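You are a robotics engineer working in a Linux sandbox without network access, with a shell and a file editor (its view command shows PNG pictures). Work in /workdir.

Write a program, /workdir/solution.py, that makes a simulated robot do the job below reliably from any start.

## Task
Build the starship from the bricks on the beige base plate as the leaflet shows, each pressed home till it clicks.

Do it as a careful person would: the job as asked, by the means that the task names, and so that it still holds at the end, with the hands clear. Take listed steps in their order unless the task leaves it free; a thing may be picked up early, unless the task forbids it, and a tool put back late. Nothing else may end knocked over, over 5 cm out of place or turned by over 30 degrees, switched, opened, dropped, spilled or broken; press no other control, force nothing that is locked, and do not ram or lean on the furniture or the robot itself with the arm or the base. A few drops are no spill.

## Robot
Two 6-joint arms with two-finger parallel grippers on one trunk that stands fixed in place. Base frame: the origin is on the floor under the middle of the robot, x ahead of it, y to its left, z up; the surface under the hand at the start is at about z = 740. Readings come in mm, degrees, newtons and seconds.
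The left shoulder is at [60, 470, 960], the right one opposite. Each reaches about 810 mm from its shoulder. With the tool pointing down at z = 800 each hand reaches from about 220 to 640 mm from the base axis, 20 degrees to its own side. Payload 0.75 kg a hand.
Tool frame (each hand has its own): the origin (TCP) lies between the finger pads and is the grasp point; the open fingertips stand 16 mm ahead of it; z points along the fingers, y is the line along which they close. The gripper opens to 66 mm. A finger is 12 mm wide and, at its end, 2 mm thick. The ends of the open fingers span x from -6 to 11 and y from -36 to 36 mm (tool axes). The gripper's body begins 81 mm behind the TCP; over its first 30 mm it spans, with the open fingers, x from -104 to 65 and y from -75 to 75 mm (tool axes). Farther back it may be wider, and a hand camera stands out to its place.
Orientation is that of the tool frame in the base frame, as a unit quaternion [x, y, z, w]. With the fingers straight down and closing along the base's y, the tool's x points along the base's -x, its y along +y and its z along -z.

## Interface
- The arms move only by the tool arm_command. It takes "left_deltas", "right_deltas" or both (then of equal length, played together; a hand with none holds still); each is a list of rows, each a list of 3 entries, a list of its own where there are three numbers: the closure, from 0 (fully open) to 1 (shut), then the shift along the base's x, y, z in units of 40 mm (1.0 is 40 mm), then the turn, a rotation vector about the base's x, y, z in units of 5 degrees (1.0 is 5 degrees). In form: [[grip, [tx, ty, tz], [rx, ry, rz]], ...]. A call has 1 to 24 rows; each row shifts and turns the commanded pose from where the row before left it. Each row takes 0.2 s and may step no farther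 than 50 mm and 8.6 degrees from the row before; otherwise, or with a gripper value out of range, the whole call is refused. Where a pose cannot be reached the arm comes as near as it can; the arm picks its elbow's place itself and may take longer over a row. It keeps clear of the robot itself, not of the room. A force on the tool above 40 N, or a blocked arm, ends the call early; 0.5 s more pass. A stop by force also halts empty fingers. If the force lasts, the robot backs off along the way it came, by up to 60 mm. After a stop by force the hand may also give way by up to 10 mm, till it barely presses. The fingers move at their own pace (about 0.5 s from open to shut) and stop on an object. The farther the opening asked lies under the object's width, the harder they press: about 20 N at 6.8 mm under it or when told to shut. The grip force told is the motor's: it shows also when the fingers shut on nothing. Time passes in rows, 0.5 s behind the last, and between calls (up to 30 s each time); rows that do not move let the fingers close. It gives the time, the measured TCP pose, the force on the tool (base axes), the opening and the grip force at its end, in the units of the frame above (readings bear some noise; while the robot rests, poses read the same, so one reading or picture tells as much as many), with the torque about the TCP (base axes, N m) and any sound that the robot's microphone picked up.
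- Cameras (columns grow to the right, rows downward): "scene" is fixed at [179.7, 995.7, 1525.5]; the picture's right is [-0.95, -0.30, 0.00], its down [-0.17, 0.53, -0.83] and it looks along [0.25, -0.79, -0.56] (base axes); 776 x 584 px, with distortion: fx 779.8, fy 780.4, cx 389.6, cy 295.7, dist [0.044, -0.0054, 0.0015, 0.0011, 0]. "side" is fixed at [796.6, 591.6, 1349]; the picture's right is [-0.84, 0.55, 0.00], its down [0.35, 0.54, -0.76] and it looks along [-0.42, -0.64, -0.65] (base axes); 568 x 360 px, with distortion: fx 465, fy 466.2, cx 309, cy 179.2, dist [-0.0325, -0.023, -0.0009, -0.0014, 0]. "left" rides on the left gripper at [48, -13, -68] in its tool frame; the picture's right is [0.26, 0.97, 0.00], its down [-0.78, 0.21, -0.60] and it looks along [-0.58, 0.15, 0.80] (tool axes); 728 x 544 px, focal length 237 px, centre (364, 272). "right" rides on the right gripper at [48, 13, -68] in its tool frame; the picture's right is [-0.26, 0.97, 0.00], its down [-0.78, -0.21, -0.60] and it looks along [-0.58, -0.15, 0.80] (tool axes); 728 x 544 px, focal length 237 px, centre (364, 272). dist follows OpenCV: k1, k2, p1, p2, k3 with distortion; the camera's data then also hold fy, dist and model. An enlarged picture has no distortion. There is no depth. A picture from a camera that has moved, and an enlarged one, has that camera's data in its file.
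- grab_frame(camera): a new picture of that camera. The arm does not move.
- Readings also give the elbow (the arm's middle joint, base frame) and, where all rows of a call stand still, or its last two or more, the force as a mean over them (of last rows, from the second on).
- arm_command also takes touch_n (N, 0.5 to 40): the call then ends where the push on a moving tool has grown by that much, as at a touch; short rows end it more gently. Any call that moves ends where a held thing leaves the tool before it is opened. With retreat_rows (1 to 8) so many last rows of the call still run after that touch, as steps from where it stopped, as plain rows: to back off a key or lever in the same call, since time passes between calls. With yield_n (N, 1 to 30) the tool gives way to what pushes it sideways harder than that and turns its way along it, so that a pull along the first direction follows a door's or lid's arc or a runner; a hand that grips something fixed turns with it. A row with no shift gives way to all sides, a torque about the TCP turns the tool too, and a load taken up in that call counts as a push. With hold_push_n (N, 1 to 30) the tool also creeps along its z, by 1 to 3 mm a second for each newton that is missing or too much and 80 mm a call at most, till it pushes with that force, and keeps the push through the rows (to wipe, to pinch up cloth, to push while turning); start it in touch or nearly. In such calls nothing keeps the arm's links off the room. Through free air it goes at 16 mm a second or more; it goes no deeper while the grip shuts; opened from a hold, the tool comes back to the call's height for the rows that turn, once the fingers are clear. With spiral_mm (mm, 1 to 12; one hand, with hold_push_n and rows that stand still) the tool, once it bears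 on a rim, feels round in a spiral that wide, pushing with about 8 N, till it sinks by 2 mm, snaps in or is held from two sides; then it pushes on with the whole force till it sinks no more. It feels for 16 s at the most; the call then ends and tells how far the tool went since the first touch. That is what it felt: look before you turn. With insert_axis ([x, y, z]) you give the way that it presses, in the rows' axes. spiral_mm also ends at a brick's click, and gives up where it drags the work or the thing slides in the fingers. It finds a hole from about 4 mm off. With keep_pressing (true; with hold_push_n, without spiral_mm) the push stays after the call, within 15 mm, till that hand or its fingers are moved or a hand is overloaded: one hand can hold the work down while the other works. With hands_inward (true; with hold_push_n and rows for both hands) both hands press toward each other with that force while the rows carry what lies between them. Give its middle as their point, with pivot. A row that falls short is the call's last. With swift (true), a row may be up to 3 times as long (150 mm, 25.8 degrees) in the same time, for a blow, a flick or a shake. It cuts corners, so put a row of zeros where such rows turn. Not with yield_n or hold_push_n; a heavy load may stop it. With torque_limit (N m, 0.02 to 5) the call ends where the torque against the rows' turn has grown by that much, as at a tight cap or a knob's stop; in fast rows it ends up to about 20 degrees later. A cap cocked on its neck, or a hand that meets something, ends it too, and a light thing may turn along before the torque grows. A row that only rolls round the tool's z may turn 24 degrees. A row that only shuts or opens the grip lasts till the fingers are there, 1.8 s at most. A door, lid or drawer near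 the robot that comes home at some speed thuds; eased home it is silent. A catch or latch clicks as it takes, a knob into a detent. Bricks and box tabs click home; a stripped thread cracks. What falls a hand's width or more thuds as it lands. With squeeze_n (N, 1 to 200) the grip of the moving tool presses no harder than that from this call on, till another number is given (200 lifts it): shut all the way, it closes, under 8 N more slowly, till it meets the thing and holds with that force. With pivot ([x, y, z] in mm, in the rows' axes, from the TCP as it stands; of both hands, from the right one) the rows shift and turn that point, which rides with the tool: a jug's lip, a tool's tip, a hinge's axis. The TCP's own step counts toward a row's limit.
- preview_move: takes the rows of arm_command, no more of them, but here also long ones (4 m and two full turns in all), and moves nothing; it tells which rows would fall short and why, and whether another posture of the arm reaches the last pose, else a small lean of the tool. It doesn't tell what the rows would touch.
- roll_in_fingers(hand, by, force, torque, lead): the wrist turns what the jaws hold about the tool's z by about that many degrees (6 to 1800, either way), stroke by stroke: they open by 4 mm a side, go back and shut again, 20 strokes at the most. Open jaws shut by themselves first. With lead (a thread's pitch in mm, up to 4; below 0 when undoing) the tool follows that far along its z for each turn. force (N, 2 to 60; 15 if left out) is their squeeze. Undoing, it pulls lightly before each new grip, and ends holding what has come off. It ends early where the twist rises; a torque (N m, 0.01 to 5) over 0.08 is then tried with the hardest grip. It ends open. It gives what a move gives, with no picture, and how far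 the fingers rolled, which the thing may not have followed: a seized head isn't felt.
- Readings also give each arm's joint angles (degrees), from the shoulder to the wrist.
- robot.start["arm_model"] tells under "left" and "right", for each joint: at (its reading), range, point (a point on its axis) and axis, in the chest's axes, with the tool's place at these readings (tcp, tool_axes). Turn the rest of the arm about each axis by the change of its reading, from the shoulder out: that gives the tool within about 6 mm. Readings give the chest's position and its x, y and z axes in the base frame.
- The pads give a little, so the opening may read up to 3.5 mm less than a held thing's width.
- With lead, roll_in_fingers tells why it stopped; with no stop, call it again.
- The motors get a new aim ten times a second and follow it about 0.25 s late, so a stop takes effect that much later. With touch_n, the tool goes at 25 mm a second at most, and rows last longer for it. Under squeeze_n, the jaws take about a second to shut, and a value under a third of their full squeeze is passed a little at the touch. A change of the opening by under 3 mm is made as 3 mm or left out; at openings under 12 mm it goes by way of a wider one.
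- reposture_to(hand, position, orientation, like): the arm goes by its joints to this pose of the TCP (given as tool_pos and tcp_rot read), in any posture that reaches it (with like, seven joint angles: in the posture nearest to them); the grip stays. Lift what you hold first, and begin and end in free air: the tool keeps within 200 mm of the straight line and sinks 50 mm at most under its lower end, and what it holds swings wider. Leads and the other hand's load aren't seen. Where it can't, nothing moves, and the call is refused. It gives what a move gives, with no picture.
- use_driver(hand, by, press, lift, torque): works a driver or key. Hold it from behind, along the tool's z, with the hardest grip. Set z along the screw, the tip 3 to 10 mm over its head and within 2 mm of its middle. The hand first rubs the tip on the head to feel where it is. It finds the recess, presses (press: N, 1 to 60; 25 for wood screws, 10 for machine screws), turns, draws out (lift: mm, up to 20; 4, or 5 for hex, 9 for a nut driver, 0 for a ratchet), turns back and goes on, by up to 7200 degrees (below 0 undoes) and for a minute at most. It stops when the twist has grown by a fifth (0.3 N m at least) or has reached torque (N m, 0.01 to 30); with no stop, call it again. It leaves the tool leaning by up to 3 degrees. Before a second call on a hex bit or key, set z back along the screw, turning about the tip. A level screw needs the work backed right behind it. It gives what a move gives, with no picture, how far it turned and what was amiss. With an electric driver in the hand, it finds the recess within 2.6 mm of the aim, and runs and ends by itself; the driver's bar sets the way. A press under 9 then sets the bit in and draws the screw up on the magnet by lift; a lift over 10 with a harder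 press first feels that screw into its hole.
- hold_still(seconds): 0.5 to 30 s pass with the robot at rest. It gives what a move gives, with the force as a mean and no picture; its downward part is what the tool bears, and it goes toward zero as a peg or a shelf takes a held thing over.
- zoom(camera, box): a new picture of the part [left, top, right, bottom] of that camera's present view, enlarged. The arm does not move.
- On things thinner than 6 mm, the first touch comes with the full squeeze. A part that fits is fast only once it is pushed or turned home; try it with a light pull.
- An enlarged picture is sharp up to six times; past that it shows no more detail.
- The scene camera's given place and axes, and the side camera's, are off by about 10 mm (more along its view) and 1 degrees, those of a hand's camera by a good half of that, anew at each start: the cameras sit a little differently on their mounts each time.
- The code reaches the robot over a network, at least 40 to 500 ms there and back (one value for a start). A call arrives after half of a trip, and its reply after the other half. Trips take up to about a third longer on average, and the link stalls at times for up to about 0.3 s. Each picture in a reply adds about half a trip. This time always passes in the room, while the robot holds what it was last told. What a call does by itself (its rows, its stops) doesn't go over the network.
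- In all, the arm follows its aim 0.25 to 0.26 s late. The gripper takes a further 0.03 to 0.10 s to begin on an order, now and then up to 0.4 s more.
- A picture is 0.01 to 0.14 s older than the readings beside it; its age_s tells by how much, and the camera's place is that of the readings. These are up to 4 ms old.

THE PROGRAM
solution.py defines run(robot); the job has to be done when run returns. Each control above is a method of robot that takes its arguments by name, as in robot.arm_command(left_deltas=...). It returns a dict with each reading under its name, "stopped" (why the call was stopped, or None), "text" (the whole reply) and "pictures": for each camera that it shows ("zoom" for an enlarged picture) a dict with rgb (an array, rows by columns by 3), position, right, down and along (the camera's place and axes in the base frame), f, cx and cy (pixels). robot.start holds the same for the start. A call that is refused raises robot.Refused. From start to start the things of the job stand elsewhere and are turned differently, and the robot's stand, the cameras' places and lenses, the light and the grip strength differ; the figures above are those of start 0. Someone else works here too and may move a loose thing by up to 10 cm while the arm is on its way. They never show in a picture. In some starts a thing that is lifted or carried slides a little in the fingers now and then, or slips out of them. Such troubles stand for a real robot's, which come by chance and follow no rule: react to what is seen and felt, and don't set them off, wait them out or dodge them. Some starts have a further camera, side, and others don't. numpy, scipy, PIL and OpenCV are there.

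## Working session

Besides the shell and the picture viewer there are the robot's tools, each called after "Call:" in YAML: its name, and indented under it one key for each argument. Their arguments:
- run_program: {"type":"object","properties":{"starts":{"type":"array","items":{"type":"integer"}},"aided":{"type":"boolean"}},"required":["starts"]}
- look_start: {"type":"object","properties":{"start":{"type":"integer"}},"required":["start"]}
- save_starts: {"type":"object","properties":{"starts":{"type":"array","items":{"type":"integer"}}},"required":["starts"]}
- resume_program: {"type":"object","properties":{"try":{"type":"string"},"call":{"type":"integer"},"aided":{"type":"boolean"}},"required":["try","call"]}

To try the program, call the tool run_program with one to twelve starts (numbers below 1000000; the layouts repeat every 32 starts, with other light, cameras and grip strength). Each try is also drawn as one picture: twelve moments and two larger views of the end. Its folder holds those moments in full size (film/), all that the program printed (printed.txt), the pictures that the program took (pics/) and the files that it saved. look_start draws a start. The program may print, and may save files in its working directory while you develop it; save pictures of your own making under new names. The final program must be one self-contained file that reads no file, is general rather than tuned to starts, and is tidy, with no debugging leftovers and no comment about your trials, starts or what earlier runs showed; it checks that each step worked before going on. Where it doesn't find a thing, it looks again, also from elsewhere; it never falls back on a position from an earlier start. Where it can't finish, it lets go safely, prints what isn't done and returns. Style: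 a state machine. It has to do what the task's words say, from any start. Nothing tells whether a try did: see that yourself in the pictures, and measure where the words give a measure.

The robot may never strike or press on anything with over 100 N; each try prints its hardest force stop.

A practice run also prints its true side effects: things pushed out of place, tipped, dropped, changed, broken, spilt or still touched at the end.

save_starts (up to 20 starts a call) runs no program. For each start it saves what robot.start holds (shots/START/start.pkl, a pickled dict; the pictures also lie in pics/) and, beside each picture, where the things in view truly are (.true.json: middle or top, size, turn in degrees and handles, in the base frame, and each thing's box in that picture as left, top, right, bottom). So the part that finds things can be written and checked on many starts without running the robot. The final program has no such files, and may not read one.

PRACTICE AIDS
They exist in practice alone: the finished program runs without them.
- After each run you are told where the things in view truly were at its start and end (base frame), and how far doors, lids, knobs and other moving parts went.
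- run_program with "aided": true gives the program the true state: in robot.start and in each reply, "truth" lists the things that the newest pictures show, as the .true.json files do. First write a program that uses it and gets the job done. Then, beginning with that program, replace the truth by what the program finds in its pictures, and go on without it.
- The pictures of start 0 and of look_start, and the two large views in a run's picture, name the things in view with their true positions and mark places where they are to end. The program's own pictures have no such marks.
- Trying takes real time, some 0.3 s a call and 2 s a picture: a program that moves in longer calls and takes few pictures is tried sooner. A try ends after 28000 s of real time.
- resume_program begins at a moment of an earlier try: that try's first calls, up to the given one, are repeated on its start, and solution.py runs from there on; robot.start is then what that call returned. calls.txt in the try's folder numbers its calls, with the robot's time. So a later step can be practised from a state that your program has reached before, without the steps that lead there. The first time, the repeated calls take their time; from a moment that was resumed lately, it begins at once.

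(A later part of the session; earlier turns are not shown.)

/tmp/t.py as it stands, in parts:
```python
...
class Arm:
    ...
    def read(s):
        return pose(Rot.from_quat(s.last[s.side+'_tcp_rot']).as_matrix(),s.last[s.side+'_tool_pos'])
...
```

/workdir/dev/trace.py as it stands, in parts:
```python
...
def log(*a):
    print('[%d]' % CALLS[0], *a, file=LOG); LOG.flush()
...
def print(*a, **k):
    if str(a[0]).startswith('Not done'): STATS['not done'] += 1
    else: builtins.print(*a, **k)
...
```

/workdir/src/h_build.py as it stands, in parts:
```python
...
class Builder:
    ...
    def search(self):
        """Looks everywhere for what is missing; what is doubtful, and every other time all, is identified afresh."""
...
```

Call:
run_program:
  starts: [0,2,4,11,44,15,17,19,26,27,28,31]
  aided: true

```text
start 0: the program ran to its end; ended at 826 s after 452 calls; force stops 0; side effects: none; picture: runs/033_start0/film.png
truly, at the start (base frame, mm): beige base plate middle [450.0, 104.0, 751.0], turned 63.0 degrees; dark grey two-by-four brick middle [354.0, -260.0, 755.0], turned -74.0 degrees; dark grey two-by-four brick middle [499.0, -225.0, 755.0], turned 4.0 degrees; white two-by-three sloped brick middle [582.0, -1.0, 755.0], turned -33.0 degrees; white two-by-four brick middle [325.0, 52.0, 751.0], turned 133.0 degrees; white two-by-four brick middle [303.0, -51.0, 746.0], turned 133.0 degrees; red two-by-two sloped brick middle [432.0, 213.0, 755.0], turned 6.0 degrees; red two-by-two sloped brick middle [335.0, -333.0, 746.0], turned 66.0 degrees; grey two-by-six brick middle [548.0, -109.0, 755.0], turned -44.0 degrees; grey two-by-six brick middle [483.0, 220.0, 755.0], turned 87.0 degrees; black two-by-two brick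 middle [427.0, 271.0, 755.0], turned -90.0 degrees; white two-by-three brick middle [283.0, -154.0, 746.0], turned 157.0 degrees; white two-by-two sloped brick middle [472.0, -32.0, 755.0], turned 172.0 degrees; black round brick middle [468.0, -151.0, 755.0], turned 102.0 degrees; black round brick middle [458.0, 268.0, 755.0], turned 19.0 degrees; red two-by-four brick middle [304.0, 151.0, 746.0], turned -113.0 degrees
truly, at the end (base frame, mm): beige base plate middle [450.0, 104.0, 751.0], turned 63.0 degrees; dark grey two-by-four brick middle [354.0, -263.0, 754.0], turned -73.0 degrees; dark grey two-by-four brick middle [499.0, -225.0, 755.0], turned 4.0 degrees; white two-by-three sloped brick middle [424.0, 9.0, 761.0], turned -163.0 degrees; white two-by-four brick middle [388.0, 249.0, 755.0], turned 120.0 degrees; white two-by-four brick middle [303.0, -51.0, 746.0], turned 133.0 degrees; red two-by-two sloped brick middle [432.0, 213.0, 755.0], turned 6.0 degrees; red two-by-two sloped brick middle [335.0, -333.0, 746.0], turned 66.0 degrees; grey two-by-six brick middle [548.0, -109.0, 755.0], turned -44.0 degrees; grey two-by-six brick middle [483.0, 220.0, 755.0], turned 87.0 degrees; black two-by-two brick middle [379.0, 33.0, 755.0], turned -180.0 degrees; white two-by-three brick middle [283.0, -154.0, 746.0], turned 157.0 degrees; white two-by-two sloped brick middle [472.0, -32.0, 755.0], turned 172.0 degrees; black round brick middle [468.0, -151.0, 755.0], turned 102.0 degrees; black round brick middle [458.0, 268.0, 755.0], turned 18.0 degrees; red two-by-four brick middle [304.0, 151.0, 746.0], turned -113.0 degrees
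built 0 t=826 real=1255 grasp=18 missed=0 set_down=18 dropped=0 lost=1 search=0 regrip=0 land=0 hook=0 level=0 press=0 lift_off=0 tug=0 tamp=0 stop=0

start 2: the program ran to its end; ended at 807 s after 425 calls; force stops 0; side effects: none; picture: runs/033_start2/film.png
truly, at the start (base frame, mm): beige base plate middle [504.0, 32.0, 751.0], turned -106.0 degrees; dark grey two-by-four brick middle [665.0, 140.0, 752.0], turned -56.0 degrees; dark grey two-by-four brick middle [636.0, -96.0, 755.0], turned 94.0 degrees; white two-by-three sloped brick middle [533.0, -259.0, 755.0], turned 84.0 degrees; white two-by-four brick middle [404.0, 54.0, 755.0], turned -3.0 degrees; white two-by-four brick middle [466.0, -93.0, 755.0], turned 81.0 degrees; red two-by-two sloped brick middle [494.0, 176.0, 755.0], turned 132.0 degrees; red two-by-two sloped brick middle [604.0, -20.0, 755.0], turned 100.0 degrees; grey two-by-six brick middle [437.0, -384.0, 746.0], turned 174.0 degrees; grey two-by-six brick middle [533.0, 170.0, 755.0], turned 87.0 degrees; black two-by-two brick middle [495.0, 237.0, 755.0], turned 155.0 degrees; white two-by-three brick middle [586.0, -253.0, 755.0], turned 160.0 degrees; white two-by-two sloped brick middle [562.0, 299.0, 755.0], turned 98.0 degrees; black round brick middle [598.0, -87.0, 755.0], turned -118.0 degrees; black round brick middle [530.0, 238.0, 755.0], turned 95.0 degrees; red two-by-four brick middle [345.0, 219.0, 746.0], turned 143.0 degrees
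truly, at the end (base frame, mm): beige base plate middle [504.0, 32.0, 751.0], turned -106.0 degrees; dark grey two-by-four brick middle [606.0, 182.0, 755.0], turned 6.0 degrees; dark grey two-by-four brick middle [636.0, -96.0, 755.0], turned 94.0 degrees; white two-by-three sloped brick middle [491.0, -153.0, 755.0], turned -150.0 degrees; white two-by-four brick middle [404.0, 54.0, 755.0], turned -3.0 degrees; white two-by-four brick middle [466.0, -93.0, 755.0], turned 81.0 degrees; red two-by-two sloped brick middle [431.0, 225.0, 755.0], turned 126.0 degrees; red two-by-two sloped brick middle [604.0, -20.0, 755.0], turned 100.0 degrees; grey two-by-six brick middle [437.0, -384.0, 746.0], turned 174.0 degrees; grey two-by-six brick middle [533.0, 170.0, 755.0], turned 87.0 degrees; black two-by-two brick middle [495.0, 237.0, 755.0], turned 155.0 degrees; white two-by-three brick middle [586.0, -253.0, 755.0], turned 160.0 degrees; white two-by-two sloped brick middle [562.0, 299.0, 755.0], turned 98.0 degrees; black round brick middle [598.0, -87.0, 755.0], turned -118.0 degrees; black round brick middle [530.0, 238.0, 755.0], turned 95.0 degrees; red two-by-four brick middle [345.0, 219.0, 746.0], turned 143.0 degrees
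built 0 t=807 real=1174 grasp=18 missed=0 set_down=18 dropped=0 lost=0 search=0 regrip=0 land=0 hook=0 level=0 press=0 lift_off=0 tug=0 tamp=0 stop=0

start 4: the program ran to its end; ended at 357 s after 170 calls; force stops 0; side effects: none; picture: runs/033_start4/film.png
truly, at the start (base frame, mm): beige base plate middle [474.0, -28.0, 751.0], turned -88.0 degrees; dark grey two-by-four brick middle [344.0, -103.0, 752.0], turned 154.0 degrees; dark grey two-by-four brick middle [560.0, -336.0, 755.0], turned 129.0 degrees; white two-by-three sloped brick middle [316.0, 133.0, 746.0], turned 129.0 degrees; white two-by-four brick middle [386.0, -271.0, 755.0], turned 74.0 degrees; white two-by-four brick middle [593.0, -268.0, 755.0], turned -23.0 degrees; red two-by-two sloped brick middle [429.0, 131.0, 755.0], turned -59.0 degrees; red two-by-two sloped brick middle [303.0, -64.0, 746.0], turned -31.0 degrees; grey two-by-six brick middle [526.0, 58.0, 755.0], turned -174.0 degrees; grey two-by-six brick middle [493.0, 133.0, 755.0], turned 88.0 degrees; black two-by-two brick middle [437.0, 184.0, 755.0], turned -90.0 degrees; white two-by-three brick middle [286.0, -148.0, 746.0], turned 14.0 degrees; white two-by-two sloped brick middle [421.0, 335.0, 746.0], turned 52.0 degrees; black round brick middle [596.0, -139.0, 755.0], turned 48.0 degrees; black round brick middle [466.0, 195.0, 755.0], turned -8.0 degrees; red two-by-four brick middle [290.0, 4.0, 746.0], turned -76.0 degrees
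truly, at the end (base frame, mm): beige base plate middle [470.0, -28.0, 751.0], turned -87.0 degrees; dark grey two-by-four brick middle [406.0, -129.0, 755.0], turned 164.0 degrees; dark grey two-by-four brick middle [560.0, -335.0, 755.0], turned 130.0 degrees; white two-by-three sloped brick middle [316.0, 133.0, 746.0], turned 129.0 degrees; white two-by-four brick middle [385.0, -272.0, 755.0], turned 75.0 degrees; white two-by-four brick middle [592.0, -267.0, 755.0], turned -22.0 degrees; red two-by-two sloped brick middle [425.0, 131.0, 755.0], turned -58.0 degrees; red two-by-two sloped brick middle [303.0, -64.0, 746.0], turned -31.0 degrees; grey two-by-six brick middle [522.0, 58.0, 755.0], turned -175.0 degrees; grey two-by-six brick middle [489.0, 133.0, 755.0], turned 87.0 degrees; black two-by-two brick middle [433.0, 185.0, 755.0], turned -88.0 degrees; white two-by-three brick middle [286.0, -148.0, 746.0], turned 14.0 degrees; white two-by-two sloped brick middle [421.0, 335.0, 746.0], turned 52.0 degrees; black round brick middle [594.0, -138.0, 755.0], turned 48.0 degrees; black round brick middle [460.0, 194.0, 755.0], turned -9.0 degrees; red two-by-four brick middle [290.0, 4.0, 746.0], turned -76.0 degrees
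built 0 t=356 real=642 grasp=3 missed=1 set_down=2 dropped=0 lost=2 search=0 regrip=0 land=0 hook=0 level=0 press=0 lift_off=0 tug=0 tamp=0 stop=0

start 11: the program ran to its end; ended at 831 s after 388 calls; force stops 0; side effects: none; picture: runs/033_start11/film.png
truly, at the start (base frame, mm): beige base plate middle [480.0, -116.0, 751.0], turned -46.0 degrees; dark grey two-by-four brick middle [338.0, -292.0, 746.0], turned -179.0 degrees; dark grey two-by-four brick middle [346.0, -58.0, 746.0], turned 172.0 degrees; white two-by-three sloped brick middle [375.0, -304.0, 752.0], turned 12.0 degrees; white two-by-four brick middle [622.0, -299.0, 755.0], turned -29.0 degrees; white two-by-four brick middle [417.0, -417.0, 752.0], turned -146.0 degrees; red two-by-two sloped brick middle [479.0, 74.0, 755.0], turned -92.0 degrees; red two-by-two sloped brick middle [599.0, -197.0, 755.0], turned 156.0 degrees; grey two-by-six brick middle [625.0, -83.0, 755.0], turned -37.0 degrees; grey two-by-six brick middle [533.0, 70.0, 755.0], turned 87.0 degrees; black two-by-two brick middle [477.0, 121.0, 755.0], turned -90.0 degrees; white two-by-three brick middle [366.0, -110.0, 746.0], turned 150.0 degrees; white two-by-two sloped brick middle [564.0, 17.0, 755.0], turned 43.0 degrees; black round brick middle [349.0, -342.0, 746.0], turned 144.0 degrees; black round brick middle [520.0, 125.0, 755.0], turned -178.0 degrees; red two-by-four brick middle [390.0, 34.0, 755.0], turned 70.0 degrees
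truly, at the end (base frame, mm): beige base plate middle [480.0, -116.0, 751.0], turned -46.0 degrees; dark grey two-by-four brick middle [338.0, -292.0, 746.0], turned -179.0 degrees; dark grey two-by-four brick middle [346.0, -58.0, 746.0], turned 172.0 degrees; white two-by-three sloped brick middle [375.0, -304.0, 752.0], turned 12.0 degrees; white two-by-four brick middle [622.0, -299.0, 755.0], turned -29.0 degrees; white two-by-four brick middle [442.0, -232.0, 755.0], turned -136.0 degrees; red two-by-two sloped brick middle [479.0, 74.0, 755.0], turned -92.0 degrees; red two-by-two sloped brick middle [599.0, -197.0, 755.0], turned 156.0 degrees; grey two-by-six brick middle [625.0, -83.0, 755.0], turned -37.0 degrees; grey two-by-six brick middle [533.0, 70.0, 755.0], turned 87.0 degrees; black two-by-two brick middle [477.0, 121.0, 755.0], turned -90.0 degrees; white two-by-three brick middle [366.0, -110.0, 746.0], turned 150.0 degrees; white two-by-two sloped brick middle [564.0, 17.0, 755.0], turned 43.0 degrees; black round brick middle [349.0, -342.0, 746.0], turned 144.0 degrees; black round brick middle [520.0, 125.0, 755.0], turned -178.0 degrees; red two-by-four brick middle [390.0, 34.0, 755.0], turned 70.0 degrees
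built 0 t=830 real=1150 grasp=15 missed=0 set_down=15 dropped=0 lost=1 search=0 regrip=0 land=0 hook=0 level=0 press=0 lift_off=0 tug=0 tamp=0 stop=0

start 44: the program ran to its end; ended at 812 s after 399 calls; force stops 0; side effects: none; picture: runs/033_start44/film.png
truly, at the start (base frame, mm): beige base plate middle [465.0, -85.0, 751.0], turned -88.0 degrees; dark grey two-by-four brick middle [344.0, -347.0, 755.0], turned 79.0 degrees; dark grey two-by-four brick middle [333.0, -401.0, 751.0], turned -114.0 degrees; white two-by-three sloped brick middle [302.0, -292.0, 746.0], turned 145.0 degrees; white two-by-four brick middle [287.0, -25.0, 746.0], turned -10.0 degrees; white two-by-four brick middle [463.0, -460.0, 746.0], turned 119.0 degrees; red two-by-two sloped brick middle [432.0, 79.0, 755.0], turned -92.0 degrees; red two-by-two sloped brick middle [373.0, -423.0, 743.0], turned 146.0 degrees; grey two-by-six brick middle [584.0, -133.0, 755.0], turned 153.0 degrees; grey two-by-six brick middle [494.0, 69.0, 755.0], turned -25.0 degrees; black two-by-two brick middle [441.0, 113.0, 755.0], turned 162.0 degrees; white two-by-three brick middle [590.0, -313.0, 755.0], turned -131.0 degrees; white two-by-two sloped brick middle [440.0, 270.0, 746.0], turned 13.0 degrees; black round brick middle [375.0, -63.0, 755.0], turned 69.0 degrees; black round brick middle [510.0, 111.0, 755.0], turned -100.0 degrees; red two-by-four brick middle [351.0, -8.0, 755.0], turned -165.0 degrees
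truly, at the end (base frame, mm): beige base plate middle [465.0, -85.0, 751.0], turned -88.0 degrees; dark grey two-by-four brick middle [344.0, -347.0, 755.0], turned 79.0 degrees; dark grey two-by-four brick middle [391.0, -189.0, 755.0], turned -161.0 degrees; white two-by-three sloped brick middle [302.0, -292.0, 746.0], turned 145.0 degrees; white two-by-four brick middle [287.0, -25.0, 746.0], turned -10.0 degrees; white two-by-four brick middle [463.0, -460.0, 746.0], turned 119.0 degrees; red two-by-two sloped brick middle [432.0, 79.0, 755.0], turned -92.0 degrees; red two-by-two sloped brick middle [376.0, 47.0, 755.0], turned 21.0 degrees; grey two-by-six brick middle [584.0, -133.0, 755.0], turned 153.0 degrees; grey two-by-six brick middle [494.0, 70.0, 755.0], turned -25.0 degrees; black two-by-two brick middle [441.0, 113.0, 755.0], turned 162.0 degrees; white two-by-three brick middle [590.0, -313.0, 755.0], turned -131.0 degrees; white two-by-two sloped brick middle [440.0, 270.0, 746.0], turned 13.0 degrees; black round brick middle [375.0, -63.0, 755.0], turned 69.0 degrees; black round brick middle [510.0, 111.0, 755.0], turned -100.0 degrees; red two-by-four brick middle [351.0, -8.0, 755.0], turned -165.0 degrees
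built 0 t=811 real=1171 grasp=16 missed=0 set_down=16 dropped=0 lost=0 search=0 regrip=0 land=0 hook=0 level=0 press=0 lift_off=0 tug=0 tamp=0 stop=0

start 15: the program ran to its end; ended at 814 s after 478 calls; force stops 0; side effects: none; picture: runs/033_start15/film.png
truly, at the start (base frame, mm): beige base plate middle [504.0, -76.0, 751.0], turned 81.0 degrees; dark grey two-by-four brick middle [498.0, -252.0, 755.0], turned 157.0 degrees; dark grey two-by-four brick middle [443.0, -393.0, 746.0], turned -131.0 degrees; white two-by-three sloped brick middle [385.0, -199.0, 755.0], turned 33.0 degrees; white two-by-four brick middle [306.0, -3.0, 746.0], turned -93.0 degrees; white two-by-four brick middle [332.0, -298.0, 752.0], turned -137.0 degrees; red two-by-two sloped brick middle [429.0, 124.0, 755.0], turned -92.0 degrees; red two-by-two sloped brick middle [339.0, -66.0, 755.0], turned -165.0 degrees; grey two-by-six brick middle [333.0, 53.0, 753.0], turned 47.0 degrees; grey two-by-six brick middle [483.0, 120.0, 755.0], turned 87.0 degrees; black two-by-two brick middle [449.0, 191.0, 755.0], turned -81.0 degrees; white two-by-three brick middle [379.0, -397.0, 746.0], turned 159.0 degrees; white two-by-two sloped brick middle [303.0, -84.0, 746.0], turned 133.0 degrees; black round brick middle [370.0, -146.0, 755.0], turned 154.0 degrees; black round brick middle [437.0, 157.0, 755.0], turned 173.0 degrees; red two-by-four brick middle [295.0, 149.0, 746.0], turned -91.0 degrees
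truly, at the end (base frame, mm): beige base plate middle [505.0, -77.0, 751.0], turned 81.0 degrees; dark grey two-by-four brick middle [499.0, -253.0, 755.0], turned 157.0 degrees; dark grey two-by-four brick middle [443.0, -393.0, 746.0], turned -131.0 degrees; white two-by-three sloped brick middle [386.0, -200.0, 755.0], turned 33.0 degrees; white two-by-four brick middle [306.0, -3.0, 746.0], turned -93.0 degrees; white two-by-four brick middle [396.0, -96.0, 755.0], turned -76.0 degrees; red two-by-two sloped brick middle [429.0, 123.0, 755.0], turned -92.0 degrees; red two-by-two sloped brick middle [413.0, -150.0, 752.0], turned -61.0 degrees; grey two-by-six brick middle [394.0, -23.0, 755.0], turned 61.0 degrees; grey two-by-six brick middle [483.0, 120.0, 755.0], turned 87.0 degrees; black two-by-two brick middle [449.0, 190.0, 755.0], turned -81.0 degrees; white two-by-three brick middle [379.0, -397.0, 746.0], turned 159.0 degrees; white two-by-two sloped brick middle [303.0, -84.0, 746.0], turned 133.0 degrees; black round brick middle [371.0, -147.0, 755.0], turned 154.0 degrees; black round brick middle [438.0, 156.0, 755.0], turned 173.0 degrees; red two-by-four brick middle [295.0, 149.0, 746.0], turned -91.0 degrees
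built 0 t=814 real=1231 grasp=21 missed=1 set_down=20 dropped=0 lost=0 search=0 regrip=0 land=0 hook=0 level=0 press=0 lift_off=0 tug=0 tamp=0 stop=0

start 17: the program ran to its end; ended at 826 s after 422 calls; force stops 0; side effects: none; picture: runs/033_start17/film.png
truly, at the start (base frame, mm): beige base plate middle [509.0, -96.0, 751.0], turned -138.0 degrees; dark grey two-by-four brick middle [621.0, -47.0, 755.0], turned 81.0 degrees; dark grey two-by-four brick middle [330.0, -179.0, 746.0], turned -97.0 degrees; white two-by-three sloped brick middle [576.0, -227.0, 755.0], turned -85.0 degrees; white two-by-four brick middle [435.0, -202.0, 755.0], turned 179.0 degrees; white two-by-four brick middle [485.0, -256.0, 755.0], turned 110.0 degrees; red two-by-two sloped brick middle [500.0, 52.0, 755.0], turned -95.0 degrees; red two-by-two sloped brick middle [386.0, -90.0, 746.0], turned 171.0 degrees; grey two-by-six brick middle [480.0, -441.0, 752.0], turned 88.0 degrees; grey two-by-six brick middle [554.0, 46.0, 755.0], turned 85.0 degrees; black two-by-two brick middle [501.0, 100.0, 755.0], turned -93.0 degrees; white two-by-three brick middle [549.0, -421.0, 755.0], turned -70.0 degrees; white two-by-two sloped brick middle [599.0, 71.0, 755.0], turned -152.0 degrees; black round brick middle [627.0, -215.0, 755.0], turned 145.0 degrees; black round brick middle [555.0, 114.0, 755.0], turned 92.0 degrees; red two-by-four brick middle [639.0, 25.0, 755.0], turned 35.0 degrees
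truly, at the end (base frame, mm): beige base plate middle [509.0, -96.0, 751.0], turned -138.0 degrees; dark grey two-by-four brick middle [622.0, -47.0, 755.0], turned 81.0 degrees; dark grey two-by-four brick middle [330.0, -179.0, 746.0], turned -97.0 degrees; white two-by-three sloped brick middle [576.0, -227.0, 755.0], turned -85.0 degrees; white two-by-four brick middle [435.0, -202.0, 755.0], turned 179.0 degrees; white two-by-four brick middle [485.0, -256.0, 755.0], turned 110.0 degrees; red two-by-two sloped brick middle [500.0, 52.0, 755.0], turned -95.0 degrees; red two-by-two sloped brick middle [451.0, 25.0, 755.0], turned 134.0 degrees; grey two-by-six brick middle [546.0, -287.0, 755.0], turned 179.0 degrees; grey two-by-six brick middle [554.0, 46.0, 755.0], turned 85.0 degrees; black two-by-two brick middle [501.0, 100.0, 755.0], turned -93.0 degrees; white two-by-three brick middle [549.0, -421.0, 755.0], turned -70.0 degrees; white two-by-two sloped brick middle [599.0, 71.0, 755.0], turned -152.0 degrees; black round brick middle [627.0, -215.0, 755.0], turned 145.0 degrees; black round brick middle [555.0, 114.0, 755.0], turned 92.0 degrees; red two-by-four brick middle [640.0, 25.0, 755.0], turned 35.0 degrees
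built 0 t=825 real=1195 grasp=18 missed=0 set_down=18 dropped=0 lost=0 search=0 regrip=0 land=0 hook=0 level=0 press=0 lift_off=0 tug=0 tamp=0 stop=0

start 19: the program ran to its end; ended at 822 s after 407 calls; force stops 0; side effects: none; picture: runs/033_start19/film.png
truly, at the start (base frame, mm): beige base plate middle [454.0, -1.0, 751.0], turned 74.0 degrees; dark grey two-by-four brick middle [523.0, -166.0, 755.0], turned 120.0 degrees; dark grey two-by-four brick middle [568.0, -47.0, 755.0], turned -95.0 degrees; white two-by-three sloped brick middle [475.0, -166.0, 755.0], turned 97.0 degrees; white two-by-four brick middle [379.0, -306.0, 755.0], turned -55.0 degrees; white two-by-four brick middle [444.0, -402.0, 746.0], turned -108.0 degrees; red two-by-two sloped brick middle [451.0, 97.0, 755.0], turned 16.0 degrees; red two-by-two sloped brick middle [291.0, -213.0, 746.0], turned -23.0 degrees; grey two-by-six brick middle [298.0, -359.0, 746.0], turned -132.0 degrees; grey two-by-six brick middle [483.0, 120.0, 755.0], turned 87.0 degrees; black two-by-two brick middle [444.0, 142.0, 755.0], turned 74.0 degrees; white two-by-three brick middle [535.0, -259.0, 755.0], turned -21.0 degrees; white two-by-two sloped brick middle [293.0, 129.0, 746.0], turned 26.0 degrees; black round brick middle [317.0, -174.0, 746.0], turned -170.0 degrees; black round brick middle [465.0, 179.0, 755.0], turned 138.0 degrees; red two-by-four brick middle [565.0, 292.0, 751.0], turned 121.0 degrees
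truly, at the end (base frame, mm): beige base plate middle [454.0, -1.0, 751.0], turned 74.0 degrees; dark grey two-by-four brick middle [523.0, -166.0, 755.0], turned 120.0 degrees; dark grey two-by-four brick middle [568.0, -47.0, 755.0], turned -95.0 degrees; white two-by-three sloped brick middle [475.0, -166.0, 755.0], turned 97.0 degrees; white two-by-four brick middle [379.0, -306.0, 755.0], turned -55.0 degrees; white two-by-four brick middle [444.0, -402.0, 746.0], turned -108.0 degrees; red two-by-two sloped brick middle [376.0, 64.0, 755.0], turned 45.0 degrees; red two-by-two sloped brick middle [291.0, -213.0, 746.0], turned -23.0 degrees; grey two-by-six brick middle [298.0, -359.0, 746.0], turned -132.0 degrees; grey two-by-six brick middle [483.0, 120.0, 755.0], turned 87.0 degrees; black two-by-two brick middle [444.0, 142.0, 755.0], turned 74.0 degrees; white two-by-three brick middle [535.0, -259.0, 755.0], turned -21.0 degrees; white two-by-two sloped brick middle [293.0, 129.0, 746.0], turned 26.0 degrees; black round brick middle [317.0, -174.0, 746.0], turned -170.0 degrees; black round brick middle [465.0, 179.0, 755.0], turned 138.0 degrees; red two-by-four brick middle [507.0, 226.0, 755.0], turned 121.0 degrees
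built 0 t=821 real=1185 grasp=17 missed=1 set_down=16 dropped=0 lost=0 search=0 regrip=0 land=0 hook=0 level=0 press=0 lift_off=0 tug=0 tamp=0 stop=0

start 26: the program ran to its end; ended at 825 s after 376 calls; force stops 0; side effects: none; picture: runs/033_start26/film.png
truly, at the start (base frame, mm): beige base plate middle [447.0, 68.0, 751.0], turned 176.0 degrees; dark grey two-by-four brick middle [404.0, -99.0, 755.0], turned 45.0 degrees; dark grey two-by-four brick middle [605.0, 42.0, 755.0], turned -177.0 degrees; white two-by-three sloped brick middle [305.0, -182.0, 746.0], turned 47.0 degrees; white two-by-four brick middle [566.0, -123.0, 755.0], turned -2.0 degrees; white two-by-four brick middle [538.0, -279.0, 752.0], turned -99.0 degrees; red two-by-two sloped brick middle [441.0, 214.0, 755.0], turned -94.0 degrees; red two-by-two sloped brick middle [298.0, -14.0, 746.0], turned -2.0 degrees; grey two-by-six brick middle [388.0, -274.0, 753.0], turned -146.0 degrees; grey two-by-six brick middle [495.0, 209.0, 755.0], turned 86.0 degrees; black two-by-two brick middle [461.0, 280.0, 755.0], turned -118.0 degrees; white two-by-three brick middle [297.0, -128.0, 746.0], turned 0.0 degrees; white two-by-two sloped brick middle [634.0, 256.0, 748.0], turned -53.0 degrees; black round brick middle [305.0, 149.0, 746.0], turned -13.0 degrees; black round brick middle [494.0, 277.0, 755.0], turned 93.0 degrees; red two-by-four brick middle [544.0, 249.0, 755.0], turned 157.0 degrees
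truly, at the end (base frame, mm): beige base plate middle [447.0, 68.0, 751.0], turned 176.0 degrees; dark grey two-by-four brick middle [405.0, -99.0, 755.0], turned 45.0 degrees; dark grey two-by-four brick middle [605.0, 42.0, 755.0], turned -177.0 degrees; white two-by-three sloped brick middle [305.0, -182.0, 746.0], turned 47.0 degrees; white two-by-four brick middle [566.0, -123.0, 755.0], turned -2.0 degrees; white two-by-four brick middle [472.0, -214.0, 755.0], turned -106.0 degrees; red two-by-two sloped brick middle [443.0, -26.0, 752.0], turned -75.0 degrees; red two-by-two sloped brick middle [388.0, -37.0, 752.0], turned 116.0 degrees; grey two-by-six brick middle [435.0, -155.0, 755.0], turned -135.0 degrees; grey two-by-six brick middle [495.0, 209.0, 755.0], turned 86.0 degrees; black two-by-two brick middle [461.0, 280.0, 755.0], turned -118.0 degrees; white two-by-three brick middle [297.0, -128.0, 746.0], turned 0.0 degrees; white two-by-two sloped brick middle [634.0, 256.0, 748.0], turned -53.0 degrees; black round brick middle [305.0, 149.0, 746.0], turned -13.0 degrees; black round brick middle [495.0, 277.0, 755.0], turned 93.0 degrees; red two-by-four brick middle [544.0, 249.0, 755.0], turned 157.0 degrees
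built 0 t=824 real=1108 grasp=13 missed=0 set_down=13 dropped=1 lost=1 search=0 regrip=0 land=0 hook=0 level=0 press=0 lift_off=0 tug=0 tamp=0 stop=1

start 27: the program ran to its end; ended at 816 s after 431 calls; force stops 0; side effects: none; picture: runs/033_start27/film.png
truly, at the start (base frame, mm): beige base plate middle [506.0, -110.0, 751.0], turned -169.0 degrees; dark grey two-by-four brick middle [290.0, -34.0, 746.0], turned 138.0 degrees; dark grey two-by-four brick middle [617.0, -64.0, 752.0], turned -29.0 degrees; white two-by-three sloped brick middle [518.0, -200.0, 755.0], turned -98.0 degrees; white two-by-four brick middle [447.0, -216.0, 755.0], turned 141.0 degrees; white two-by-four brick middle [362.0, -162.0, 755.0], turned 54.0 degrees; red two-by-two sloped brick middle [426.0, 60.0, 755.0], turned 143.0 degrees; red two-by-two sloped brick middle [587.0, -209.0, 755.0], turned 62.0 degrees; grey two-by-six brick middle [397.0, -364.0, 755.0], turned -179.0 degrees; grey two-by-six brick middle [483.0, 70.0, 755.0], turned 87.0 degrees; black two-by-two brick middle [427.0, 121.0, 755.0], turned -90.0 degrees; white two-by-three brick middle [302.0, -304.0, 746.0], turned 84.0 degrees; white two-by-two sloped brick middle [289.0, 116.0, 746.0], turned -134.0 degrees; black round brick middle [296.0, -158.0, 746.0], turned 84.0 degrees; black round brick middle [480.0, 138.0, 755.0], turned 95.0 degrees; red two-by-four brick middle [522.0, 30.0, 755.0], turned -109.0 degrees
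truly, at the end (base frame, mm): beige base plate middle [506.0, -110.0, 751.0], turned -169.0 degrees; dark grey two-by-four brick middle [290.0, -34.0, 746.0], turned 138.0 degrees; dark grey two-by-four brick middle [481.0, -10.0, 755.0], turned 47.0 degrees; white two-by-three sloped brick middle [518.0, -200.0, 755.0], turned -98.0 degrees; white two-by-four brick middle [447.0, -216.0, 755.0], turned 141.0 degrees; white two-by-four brick middle [362.0, -162.0, 755.0], turned 54.0 degrees; red two-by-two sloped brick middle [426.0, 60.0, 755.0], turned 143.0 degrees; red two-by-two sloped brick middle [587.0, -209.0, 755.0], turned 62.0 degrees; grey two-by-six brick middle [397.0, -364.0, 755.0], turned -179.0 degrees; grey two-by-six brick middle [483.0, 70.0, 755.0], turned 87.0 degrees; black two-by-two brick middle [427.0, 121.0, 755.0], turned -90.0 degrees; white two-by-three brick middle [302.0, -304.0, 746.0], turned 84.0 degrees; white two-by-two sloped brick middle [289.0, 116.0, 746.0], turned -134.0 degrees; black round brick middle [296.0, -158.0, 746.0], turned 84.0 degrees; black round brick middle [480.0, 138.0, 755.0], turned 95.0 degrees; red two-by-four brick middle [522.0, 30.0, 755.0], turned -109.0 degrees
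built 0 t=815 real=1143 grasp=16 missed=0 set_down=16 dropped=0 lost=0 search=0 regrip=0 land=0 hook=0 level=0 press=0 lift_off=0 tug=0 tamp=0 stop=0

start 28: the program ran to its end; ended at 842 s after 481 calls; force stops 0; side effects: none; picture: runs/033_start28/film.png
truly, at the start (base frame, mm): beige base plate middle [561.0, -96.0, 751.0], turned 160.0 degrees; dark grey two-by-four brick middle [455.0, -503.0, 746.0], turned 113.0 degrees; dark grey two-by-four brick middle [442.0, -94.0, 755.0], turned 3.0 degrees; white two-by-three sloped brick middle [340.0, -14.0, 746.0], turned -153.0 degrees; white two-by-four brick middle [382.0, -223.0, 752.0], turned 122.0 degrees; white two-by-four brick middle [558.0, -234.0, 755.0], turned 97.0 degrees; red two-by-two sloped brick middle [479.0, 24.0, 755.0], turned -92.0 degrees; red two-by-two sloped brick middle [488.0, -282.0, 755.0], turned 105.0 degrees; grey two-by-six brick middle [345.0, -133.0, 746.0], turned -178.0 degrees; grey two-by-six brick middle [533.0, 20.0, 755.0], turned 87.0 degrees; black two-by-two brick middle [502.0, 88.0, 755.0], turned 116.0 degrees; white two-by-three brick middle [637.0, -227.0, 755.0], turned 166.0 degrees; white two-by-two sloped brick middle [470.0, -224.0, 755.0], turned -147.0 degrees; black round brick middle [591.0, -432.0, 755.0], turned 0.0 degrees; black round brick middle [561.0, 77.0, 755.0], turned -37.0 degrees; red two-by-four brick middle [437.0, -186.0, 755.0], turned -32.0 degrees
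truly, at the end (base frame, mm): beige base plate middle [561.0, -96.0, 751.0], turned 160.0 degrees; dark grey two-by-four brick middle [455.0, -503.0, 746.0], turned 113.0 degrees; dark grey two-by-four brick middle [442.0, -94.0, 755.0], turned 3.0 degrees; white two-by-three sloped brick middle [429.0, -5.0, 752.0], turned -5.0 degrees; white two-by-four brick middle [514.0, -191.0, 755.0], turned 107.0 degrees; white two-by-four brick middle [558.0, -234.0, 755.0], turned 97.0 degrees; red two-by-two sloped brick middle [479.0, 24.0, 755.0], turned -92.0 degrees; red two-by-two sloped brick middle [488.0, -282.0, 755.0], turned 105.0 degrees; grey two-by-six brick middle [345.0, -133.0, 746.0], turned -178.0 degrees; grey two-by-six brick middle [533.0, 20.0, 755.0], turned 87.0 degrees; black two-by-two brick middle [502.0, 88.0, 755.0], turned 116.0 degrees; white two-by-three brick middle [637.0, -227.0, 755.0], turned 166.0 degrees; white two-by-two sloped brick middle [470.0, -224.0, 755.0], turned -147.0 degrees; black round brick middle [591.0, -432.0, 755.0], turned 0.0 degrees; black round brick middle [561.0, 77.0, 755.0], turned -37.0 degrees; red two-by-four brick middle [437.0, -186.0, 755.0], turned -32.0 degrees
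built 0 t=841 real=1225 grasp=21 missed=1 set_down=20 dropped=0 lost=0 search=0 regrip=0 land=0 hook=0 level=0 press=0 lift_off=0 tug=0 tamp=0 stop=0

start 31: the program ran to its end; ended at 816 s after 433 calls; force stops 0; side effects: none; picture: runs/033_start31/film.png
truly, at the start (base frame, mm): beige base plate middle [473.0, -103.0, 751.0], turned 7.0 degrees; dark grey two-by-four brick middle [387.0, -275.0, 755.0], turned -177.0 degrees; dark grey two-by-four brick middle [524.0, -426.0, 755.0], turned 111.0 degrees; white two-by-three sloped brick middle [438.0, -363.0, 755.0], turned 157.0 degrees; white two-by-four brick middle [529.0, -280.0, 755.0], turned -16.0 degrees; white two-by-four brick middle [305.0, -470.0, 746.0], turned 61.0 degrees; red two-by-two sloped brick middle [429.0, 24.0, 755.0], turned -92.0 degrees; red two-by-two sloped brick middle [595.0, -311.0, 755.0], turned -169.0 degrees; grey two-by-six brick middle [299.0, -375.0, 746.0], turned 114.0 degrees; grey two-by-six brick middle [498.0, -3.0, 755.0], turned -44.0 degrees; black two-by-two brick middle [427.0, 72.0, 755.0], turned -90.0 degrees; white two-by-three brick middle [362.0, -178.0, 755.0], turned -9.0 degrees; white two-by-two sloped brick middle [329.0, 74.0, 749.0], turned 90.0 degrees; black round brick middle [470.0, -261.0, 755.0], turned 124.0 degrees; black round brick middle [469.0, 77.0, 755.0], turned 132.0 degrees; red two-by-four brick middle [578.0, -23.0, 755.0], turned 7.0 degrees
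truly, at the end (base frame, mm): beige base plate middle [473.0, -103.0, 751.0], turned 7.0 degrees; dark grey two-by-four brick middle [387.0, -275.0, 755.0], turned -177.0 degrees; dark grey two-by-four brick middle [524.0, -426.0, 755.0], turned 111.0 degrees; white two-by-three sloped brick middle [438.0, -363.0, 755.0], turned 157.0 degrees; white two-by-four brick middle [529.0, -280.0, 755.0], turned -16.0 degrees; white two-by-four brick middle [305.0, -470.0, 746.0], turned 61.0 degrees; red two-by-two sloped brick middle [380.0, -12.0, 755.0], turned -60.0 degrees; red two-by-two sloped brick middle [595.0, -311.0, 755.0], turned -169.0 degrees; grey two-by-six brick middle [299.0, -375.0, 746.0], turned 114.0 degrees; grey two-by-six brick middle [498.0, -3.0, 755.0], turned -44.0 degrees; black two-by-two brick middle [427.0, 72.0, 755.0], turned -90.0 degrees; white two-by-three brick middle [362.0, -178.0, 755.0], turned -9.0 degrees; white two-by-two sloped brick middle [383.0, 41.0, 755.0], turned 104.0 degrees; black round brick middle [470.0, -261.0, 755.0], turned 124.0 degrees; black round brick middle [469.0, 77.0, 755.0], turned 132.0 degrees; red two-by-four brick middle [578.0, -23.0, 755.0], turned 7.0 degrees
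built 0 t=816 real=1157 grasp=14 missed=0 set_down=14 dropped=0 lost=0 search=1 regrip=0 land=0 hook=0 level=0 press=0 lift_off=0 tug=0 tamp=0 stop=0
```

```bash
cd /workdir; cat > /tmp/fl2.py <<'E'
import re,glob,sys
rows=[]
for d in sorted(glob.glob('/workdir/runs/%s_start*'%sys.argv[1])):
    L=open(d+'/log.txt').read().split('\n'); cur=None
    for l in L:
        m=re.search(r'GRASP t=\d+ .* tilt (\S+) heading',l)
        if m: gt=m.group(1)
        m=re.search(r'\[(\d+)\]\s+RELEASE_AT (.*?) (face|upright) from \[(.*?)\] angle (\S+) y (\S+) tilt (\S+) fall (\S+) \[(.*?)\]',l)
        if m: cur=m; lost=0; continue
        if cur and re.search(r' id \d+ .*none',l): lost+=1
        m=re.search(r' id \d+ \[(.*?)\] (.*) \[(.*?)\] down \[(.*?)\]',l)
        if m and cur:
            fr=[float(x) for x in cur.group(4).split()]
            if 'slope' in cur.group(2) and fr[2]>0.6 and abs(float(cur.group(5))-141)>25: rows.append((cur.group(2),float(cur.group(5)),d[-7:],cur.group(1),'t'+gt,'T'+cur.group(7),'fall',cur.group(8),'->',m.group(4),'|',m.group(3),'LOST'*(lost>0)))
            cur=None
for r in sorted(rows): print(*r)
E
python3 /tmp/fl2.py 033
```

```text
2x2 slope 51.0 start15 387 t-35 T54 fall 4.1 -> -0.  0. -1. | -10.5   0.   -0.2 
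2x2 slope 51.1 start44 284 t-35 T54 fall 2.6 -> -0.  0. -1. | -6.9 -6.7 -3.7 
2x2 slope 51.2 start11 327 t-35 T54 fall 2.3 -> -0.  0. -1. | -2.6 -1.1 -0.3 
2x2 slope 51.2 start17 382 t-35 T54 fall 5.5 -> -0.  0. -1. | -4.8  1.9 -0.5 
2x2 slope 51.3 start19 221 t-34 T54 fall 1.9 -> -0.  0. -1. | -5.4  3.2 -0.6 
2x2 slope 51.3 start44 194 t-34 T55 fall 4.8 -> -0.  0. -1. | -12.7  -1.2  -2.9 
2x2 slope 51.4 start11 204 t-35 T54 fall 3.6 -> -0.  0. -1. | -8.7 -2.3 -0.3 
2x2 slope 51.5 start17 272 t-35 T54 fall 3.7 -> -0.  0. -1. | -2.1  2.8 -0.5 
2x2 slope 51.5 start31 408 t-34 T54 fall 1.7 -> -0. -0. -1. | -9.3  0.5 -1.4 
2x2 slope 51.8 start19 383 t-35 T54 fall 3.9 -> -0. -0. -1. |  1.1  2.5 -0.6 
2x2 slope 51.9 start27 337 t-34 T54 fall 3.3 -> -0. -0. -1. | -7.3  0.4  0.5 
2x2 slope 55.4 start44 246 t-35 T49 fall 0.2 -> -0. -0. -1. | -3.9 -0.8 -0.2 
2x2 slope 55.6 start11 291 t-34 T49 fall -0.8 -> -0.  0. -1. | -3.6  0.9 -1.5 
2x2 slope 55.7 start17 348 t-35 T49 fall 1.1 -> -0. -0. -1. | -2.9 -2.7 -0.9 
2x2 slope 55.8 start11 167 t-34 T49 fall 0.3 -> -0. -0. -1. | -3.9 -1.3 -0.6 
2x2 slope 55.8 start31 306 t-35 T49 fall -0.8 -> -0. -0. -1. | -3.6 -0.9 -1.2 
2x2 slope 56.1 start19 186 t-35 T49 fall 0.6 -> -0. -0. -1. | -5.1 -1.4 -0.4 
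2x2 slope 56.1 start19 328 t-35 T50 fall -0.3 -> -0.  0. -1. | -4.  -0.7 -0.4 
2x2 slope 56.1 start27 241 t-35 T49 fall 0.0 -> -0.  0. -1. | -4.1 -0.4  0.4 
2x2 slope 56.3 start17 238 t-35 T49 fall -0.2 -> -0. -0. -1. | -3.8 -0.9 -0.8 
2x2 slope 56.7 start26 334 t-35 T50 fall -1.6 -> -0. -0. -1. | -5.1 -3.4 -1.6 
2x2 slope 56.7 start44 394 t-35 T49 fall -1.0 -> -0.  0. -1. | -3.2 -4.7 -3.2 
2x2 slope 60.7 start44 228 t-35 T45 fall 0.1 -> 0.7 0.  0.7 |  8.2  3.4 -3.4 
2x2 slope 60.9 start17 202 t-35 T44 fall -0.5 -> -0.  0. -1. | -6.9  1.   0.2 
2x2 slope 60.9 start19 152 t-35 T44 fall -0.0 -> -0.  0. -1. | -1.2  5.8  0.6 
2x2 slope 61.1 start11 253 t-35 T44 fall 1.9 ->  0.6 -0.   0.8 |  6.5 -1.9  0.4 
2x2 slope 61.1 start44 319 t-35 T44 fall -0.9 -> -0.  0. -1. | -1.5  4.7 -1.2 
2x2 slope 61.3 start15 335 t-30 T49 fall 0.1 -> -0.  0. -1. | -7.1 -5.7  0.5 
2x2 slope 61.4 start17 308 t-35 T44 fall -0.3 -> -0. -0. -1. | -6.8  1.4  0.4 
2x2 slope 61.5 start44 157 t-30 T49 fall -1.2 ->  0. -0. -1. |  2.9 -4.7 -1.1 
2x2 slope 61.6 start11 364 t-35 T45 fall 0.1 -> -0. -0. -1. | -5.5  0.3  1.1 
2x2 slope 61.7 start15 438 t-35 T44 fall -0.5 -> -0.  0. -1. |  0.6 -5.8  0.6 
2x2 slope 61.8 start26 300 t-35 T44 fall -1.7 -> -0. -0. -1. | -0.9  5.5 -0.7 
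2x2 slope 62.0 start15 263 t-35 T44 fall -0.2 -> 0.6 0.  0.8 |  5.7 -0.7  0.3 
2x2 slope 62.0 start19 257 t-34 T44 fall 0.1 ->  0.7 -0.   0.8 |  2.4 -7.2 -0.7 
2x3 slope -115.0 _start0 447 t-35 T54 fall 0.9 -> -1. -0.  0. | -4.8  1.  -0.6 
2x3 slope 66.3 _start2 224 t-34 T54 fall 0.8 -> -0. -0. -1. |  0.8  0.4 -0.7 
2x3 slope 66.5 start28 368 t-34 T55 fall 2.3 -> -0. -0. -1. | -5.3 -0.3 -0.6 
2x3 slope 71.3 start28 251 t-34 T49 fall 0.0 -> -0.  0. -1. | -6.6 -0.2  1.3 
2x3 slope 72.3 _start0 342 t-34 T50 fall 1.6 ->  0.4 -0.   0.9 |  8.  -2.7 -0.7 
2x3 slope 72.3 _start2 208 t-34 T49 fall -0.1 ->  0.4 -0.   0.9 |  6.6  3.5 -0.1 
2x3 slope 76.4 _start0 299 t-34 T44 fall -0.1 -> 0.4 0.  0.9 |  7.2 -0.  -0.1 
```

```bash
cd /workdir; for s in 0 2 4 11 44 15 17 19 26 27 28 31; do echo "== $s"; grep -h "CHOOSE" runs/033_start$s/log.txt | sed 's/array//g' | cut -c1-260 | awk '{k=$0; sub(/^[^ ]* CHOOSE t=[0-9]* /,"",k); if (k!=p) print; p=k}' | head -6; grep -h "  home" runs/033_start$s/log.txt | cut -c1-200; done
```

```text
== 0
[106] CHOOSE t=230 lean [('white 2x4', ([330.,  47., 750.]), ([ 0.2,  0.2, -0.9])), ('black 2x2', ([435., 267., 756.]), ([-0.2,  0.1, -1. ]))] 2
[127] CHOOSE t=266 lean [('white 2x4', ([330.,  47., 750.]), ([ 0.2,  0.2, -0.9]))] 1
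[144] CHOOSE t=295 lean [] 0
[106]    home [0. 0. 0. 0. 0. 0.] cost 0.5 missing []
== 2
[108] CHOOSE t=245 lean [('dark grey 2x4', ([675., 141., 751.]), ([-0.3, -0.3, -0.9]))] 1
[126] CHOOSE t=279 lean [] 0
[296] CHOOSE t=590 lean [('white 2x4', ([441., 122., 750.]), ([0.5, 0. , 0.9]))] 1
[108]    home [-17.  17.   0.   0.   0.   0.] cost 3.9 missing []
== 4
[105] CHOOSE t=228 lean [('dark grey 2x4', ([ 343., -101.,  752.]), ([ 0.4,  0.2, -0.9])), ('red 2x2 slope', ([543., 302., 750.]), ([ 0.6,  0.3, -0.8])), ('white 2x3 slope', ([624., 143., 749.]), ([-0. , -0.6, -0.8]))] 3
[123] CHOOSE t=260 lean [('red 2x2 slope', ([543., 302., 750.]), ([ 0.6,  0.3, -0.8])), ('white 2x3 slope', ([624., 143., 749.]), ([-0. , -0.6, -0.8]))] 2
[133] CHOOSE t=288 lean [('white 2x3 slope', ([624., 143., 749.]), ([-0. , -0.6, -0.8])), ('red 2x2 slope', ([543., 301., 751.]), ([ 0.7,  0.3, -0.7]))] 2
[149] CHOOSE t=317 lean [('white 2x3 slope', ([624., 143., 749.]), ([-0. , -0.6, -0.8]))] 1
[168] CHOOSE t=349 lean [] 0
[105]    home [-17. -17.   0.   0.   0.   0.] cost 2.7 missing []
== 11
[94] CHOOSE t=220 lean [('white 2x4', ([ 415., -422.,  751.]), ([-0.2, -0.3, -0.9]))] 1
[113] CHOOSE t=256 lean [] 0
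[94]    home [0. 0. 0. 0. 0. 0.] cost 0.5 missing []
== 44
[108] CHOOSE t=247 lean [('dark grey 2x4', ([ 336., -400.,  750.]), ([-0.2,  0.3, -0.9])), ('white 2x3 slope', ([620., -84., 751.]), ([ 0.3, -0.4, -0.8]))] 2
[125] CHOOSE t=282 lean [('white 2x3 slope', ([620., -84., 751.]), ([ 0.3, -0.4, -0.8]))] 1
[143] CHOOSE t=320 lean [] 0
[108]    home [0. 0. 0. 0. 0. 0.] cost 1.3 missing []
== 15
[102] CHOOSE t=208 lean [('grey 2x6', ([335.,  56., 752.]), ([ 0.3, -0.2, -0.9])), ('white 2x4', ([ 336., -296.,  752.]), ([-0.3,  0.3, -0.9]))] 2
[104] CHOOSE t=214 lean [('grey 2x6', ([335.,  56., 752.]), ([ 0.3, -0.2, -0.9])), ('dark grey 2x4', ([ 335., -296.,  751.]), ([-0.3,  0.3, -0.9]))] 2
[120] CHOOSE t=238 lean [('grey 2x6', ([335.,  56., 752.]), ([ 0.3, -0.2, -0.9]))] 1
[136] CHOOSE t=263 lean [] 0
[210] CHOOSE t=376 lean [('red 2x4', ([418.,  51., 746.]), ([0.7, 0. , 0.7]))] 1
[102]    home [-17. -17.   0.   0.   0.   0.] cost 1.9 missing []
== 17
[96] CHOOSE t=216 lean [('grey 2x6', ([ 485., -439.,  751.]), ([-0.3,  0. , -1. ]))] 1
[114] CHOOSE t=251 lean [] 0
[96]    home [0. 0. 0. 0. 0. 0.] cost 2.1 missing []
== 19
[100] CHOOSE t=236 lean [('red 2x4', ([572., 286., 750.]), ([ 0.2, -0.1, -1. ]))] 1
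[118] CHOOSE t=269 lean [] 0
[100]    home [-17. -17.   0.   0.   0.   0.] cost 2.2 missing []
== 26
[115] CHOOSE t=290 lean [('white 2x4', ([ 543., -279.,  751.]), ([-0.4, -0. , -0.9])), ('grey 2x6', ([ 394., -272.,  752.]), ([-0.2, -0.3, -0.9])), ('white 2x3 slope', ([498., 382., 751.]), ([-0.6, -0. , -0.8]))] 3
[134] CHOOSE t=327 lean [('white 2x4', ([ 543., -279.,  751.]), ([-0.4, -0. , -0.9])), ('white 2x3 slope', ([498., 382., 751.]), ([-0.6, -0. , -0.8]))] 2
[151] CHOOSE t=358 lean [('white 2x3 slope', ([498., 382., 751.]), ([-0.6, -0. , -0.8]))] 1
[177] CHOOSE t=412 lean [] 0
[263] CHOOSE t=588 lean [('red 2x4', ([392., -28., 746.]), ([ 0.6, -0. ,  0.8]))] 1
[115]    home [0. 0. 0. 0. 0. 0.] cost 1.3 missing []
== 27
[108] CHOOSE t=234 lean [('dark grey 2x4', ([619., -58., 751.]), ([-0.3, -0.2, -0.9]))] 1
[127] CHOOSE t=268 lean [] 0
[108]    home [0. 0. 0. 0. 0. 0.] cost 1.8 missing []
== 28
[93] CHOOSE t=190 lean [('white 2x4', ([ 383., -220.,  752.]), ([ 0.3,  0.4, -0.9])), ('white 2x3 slope', ([380., -85., 751.]), ([ 0.4, -0.1, -0.9]))] 2
[111] CHOOSE t=224 lean [('white 2x4', ([ 383., -220.,  752.]), ([ 0.3,  0.4, -0.9]))] 1
[113] CHOOSE t=229 lean [('dark grey 2x4', ([ 381., -221.,  751.]), ([ 0.3,  0.4, -0.9]))] 1
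[130] CHOOSE t=255 lean [] 0
[454] CHOOSE t=788 lean [('white 2x3 slope', ([429.,  88., 757.]), ([ 0.2,  0.1, -1. ]))] 1
[93]    home [-17. -17.   0.   0.   0.   0.] cost 3.8 missing []
== 31
[154] CHOOSE t=337 lean [('white 2x2 slope', ([329.,  73., 748.]), ([-0. ,  0.6, -0.8])), ('blue 2x2 slope', ([463., 184., 751.]), ([-0.5,  0.5, -0.7]))] 2
[173] CHOOSE t=369 lean [('white 2x2 slope', ([329.,  73., 748.]), ([-0. ,  0.6, -0.8]))] 1
[189] CHOOSE t=395 lean [] 0
[154]    home [0. 0. 0. 0. 0. 0.] cost 0.8 missing []
```

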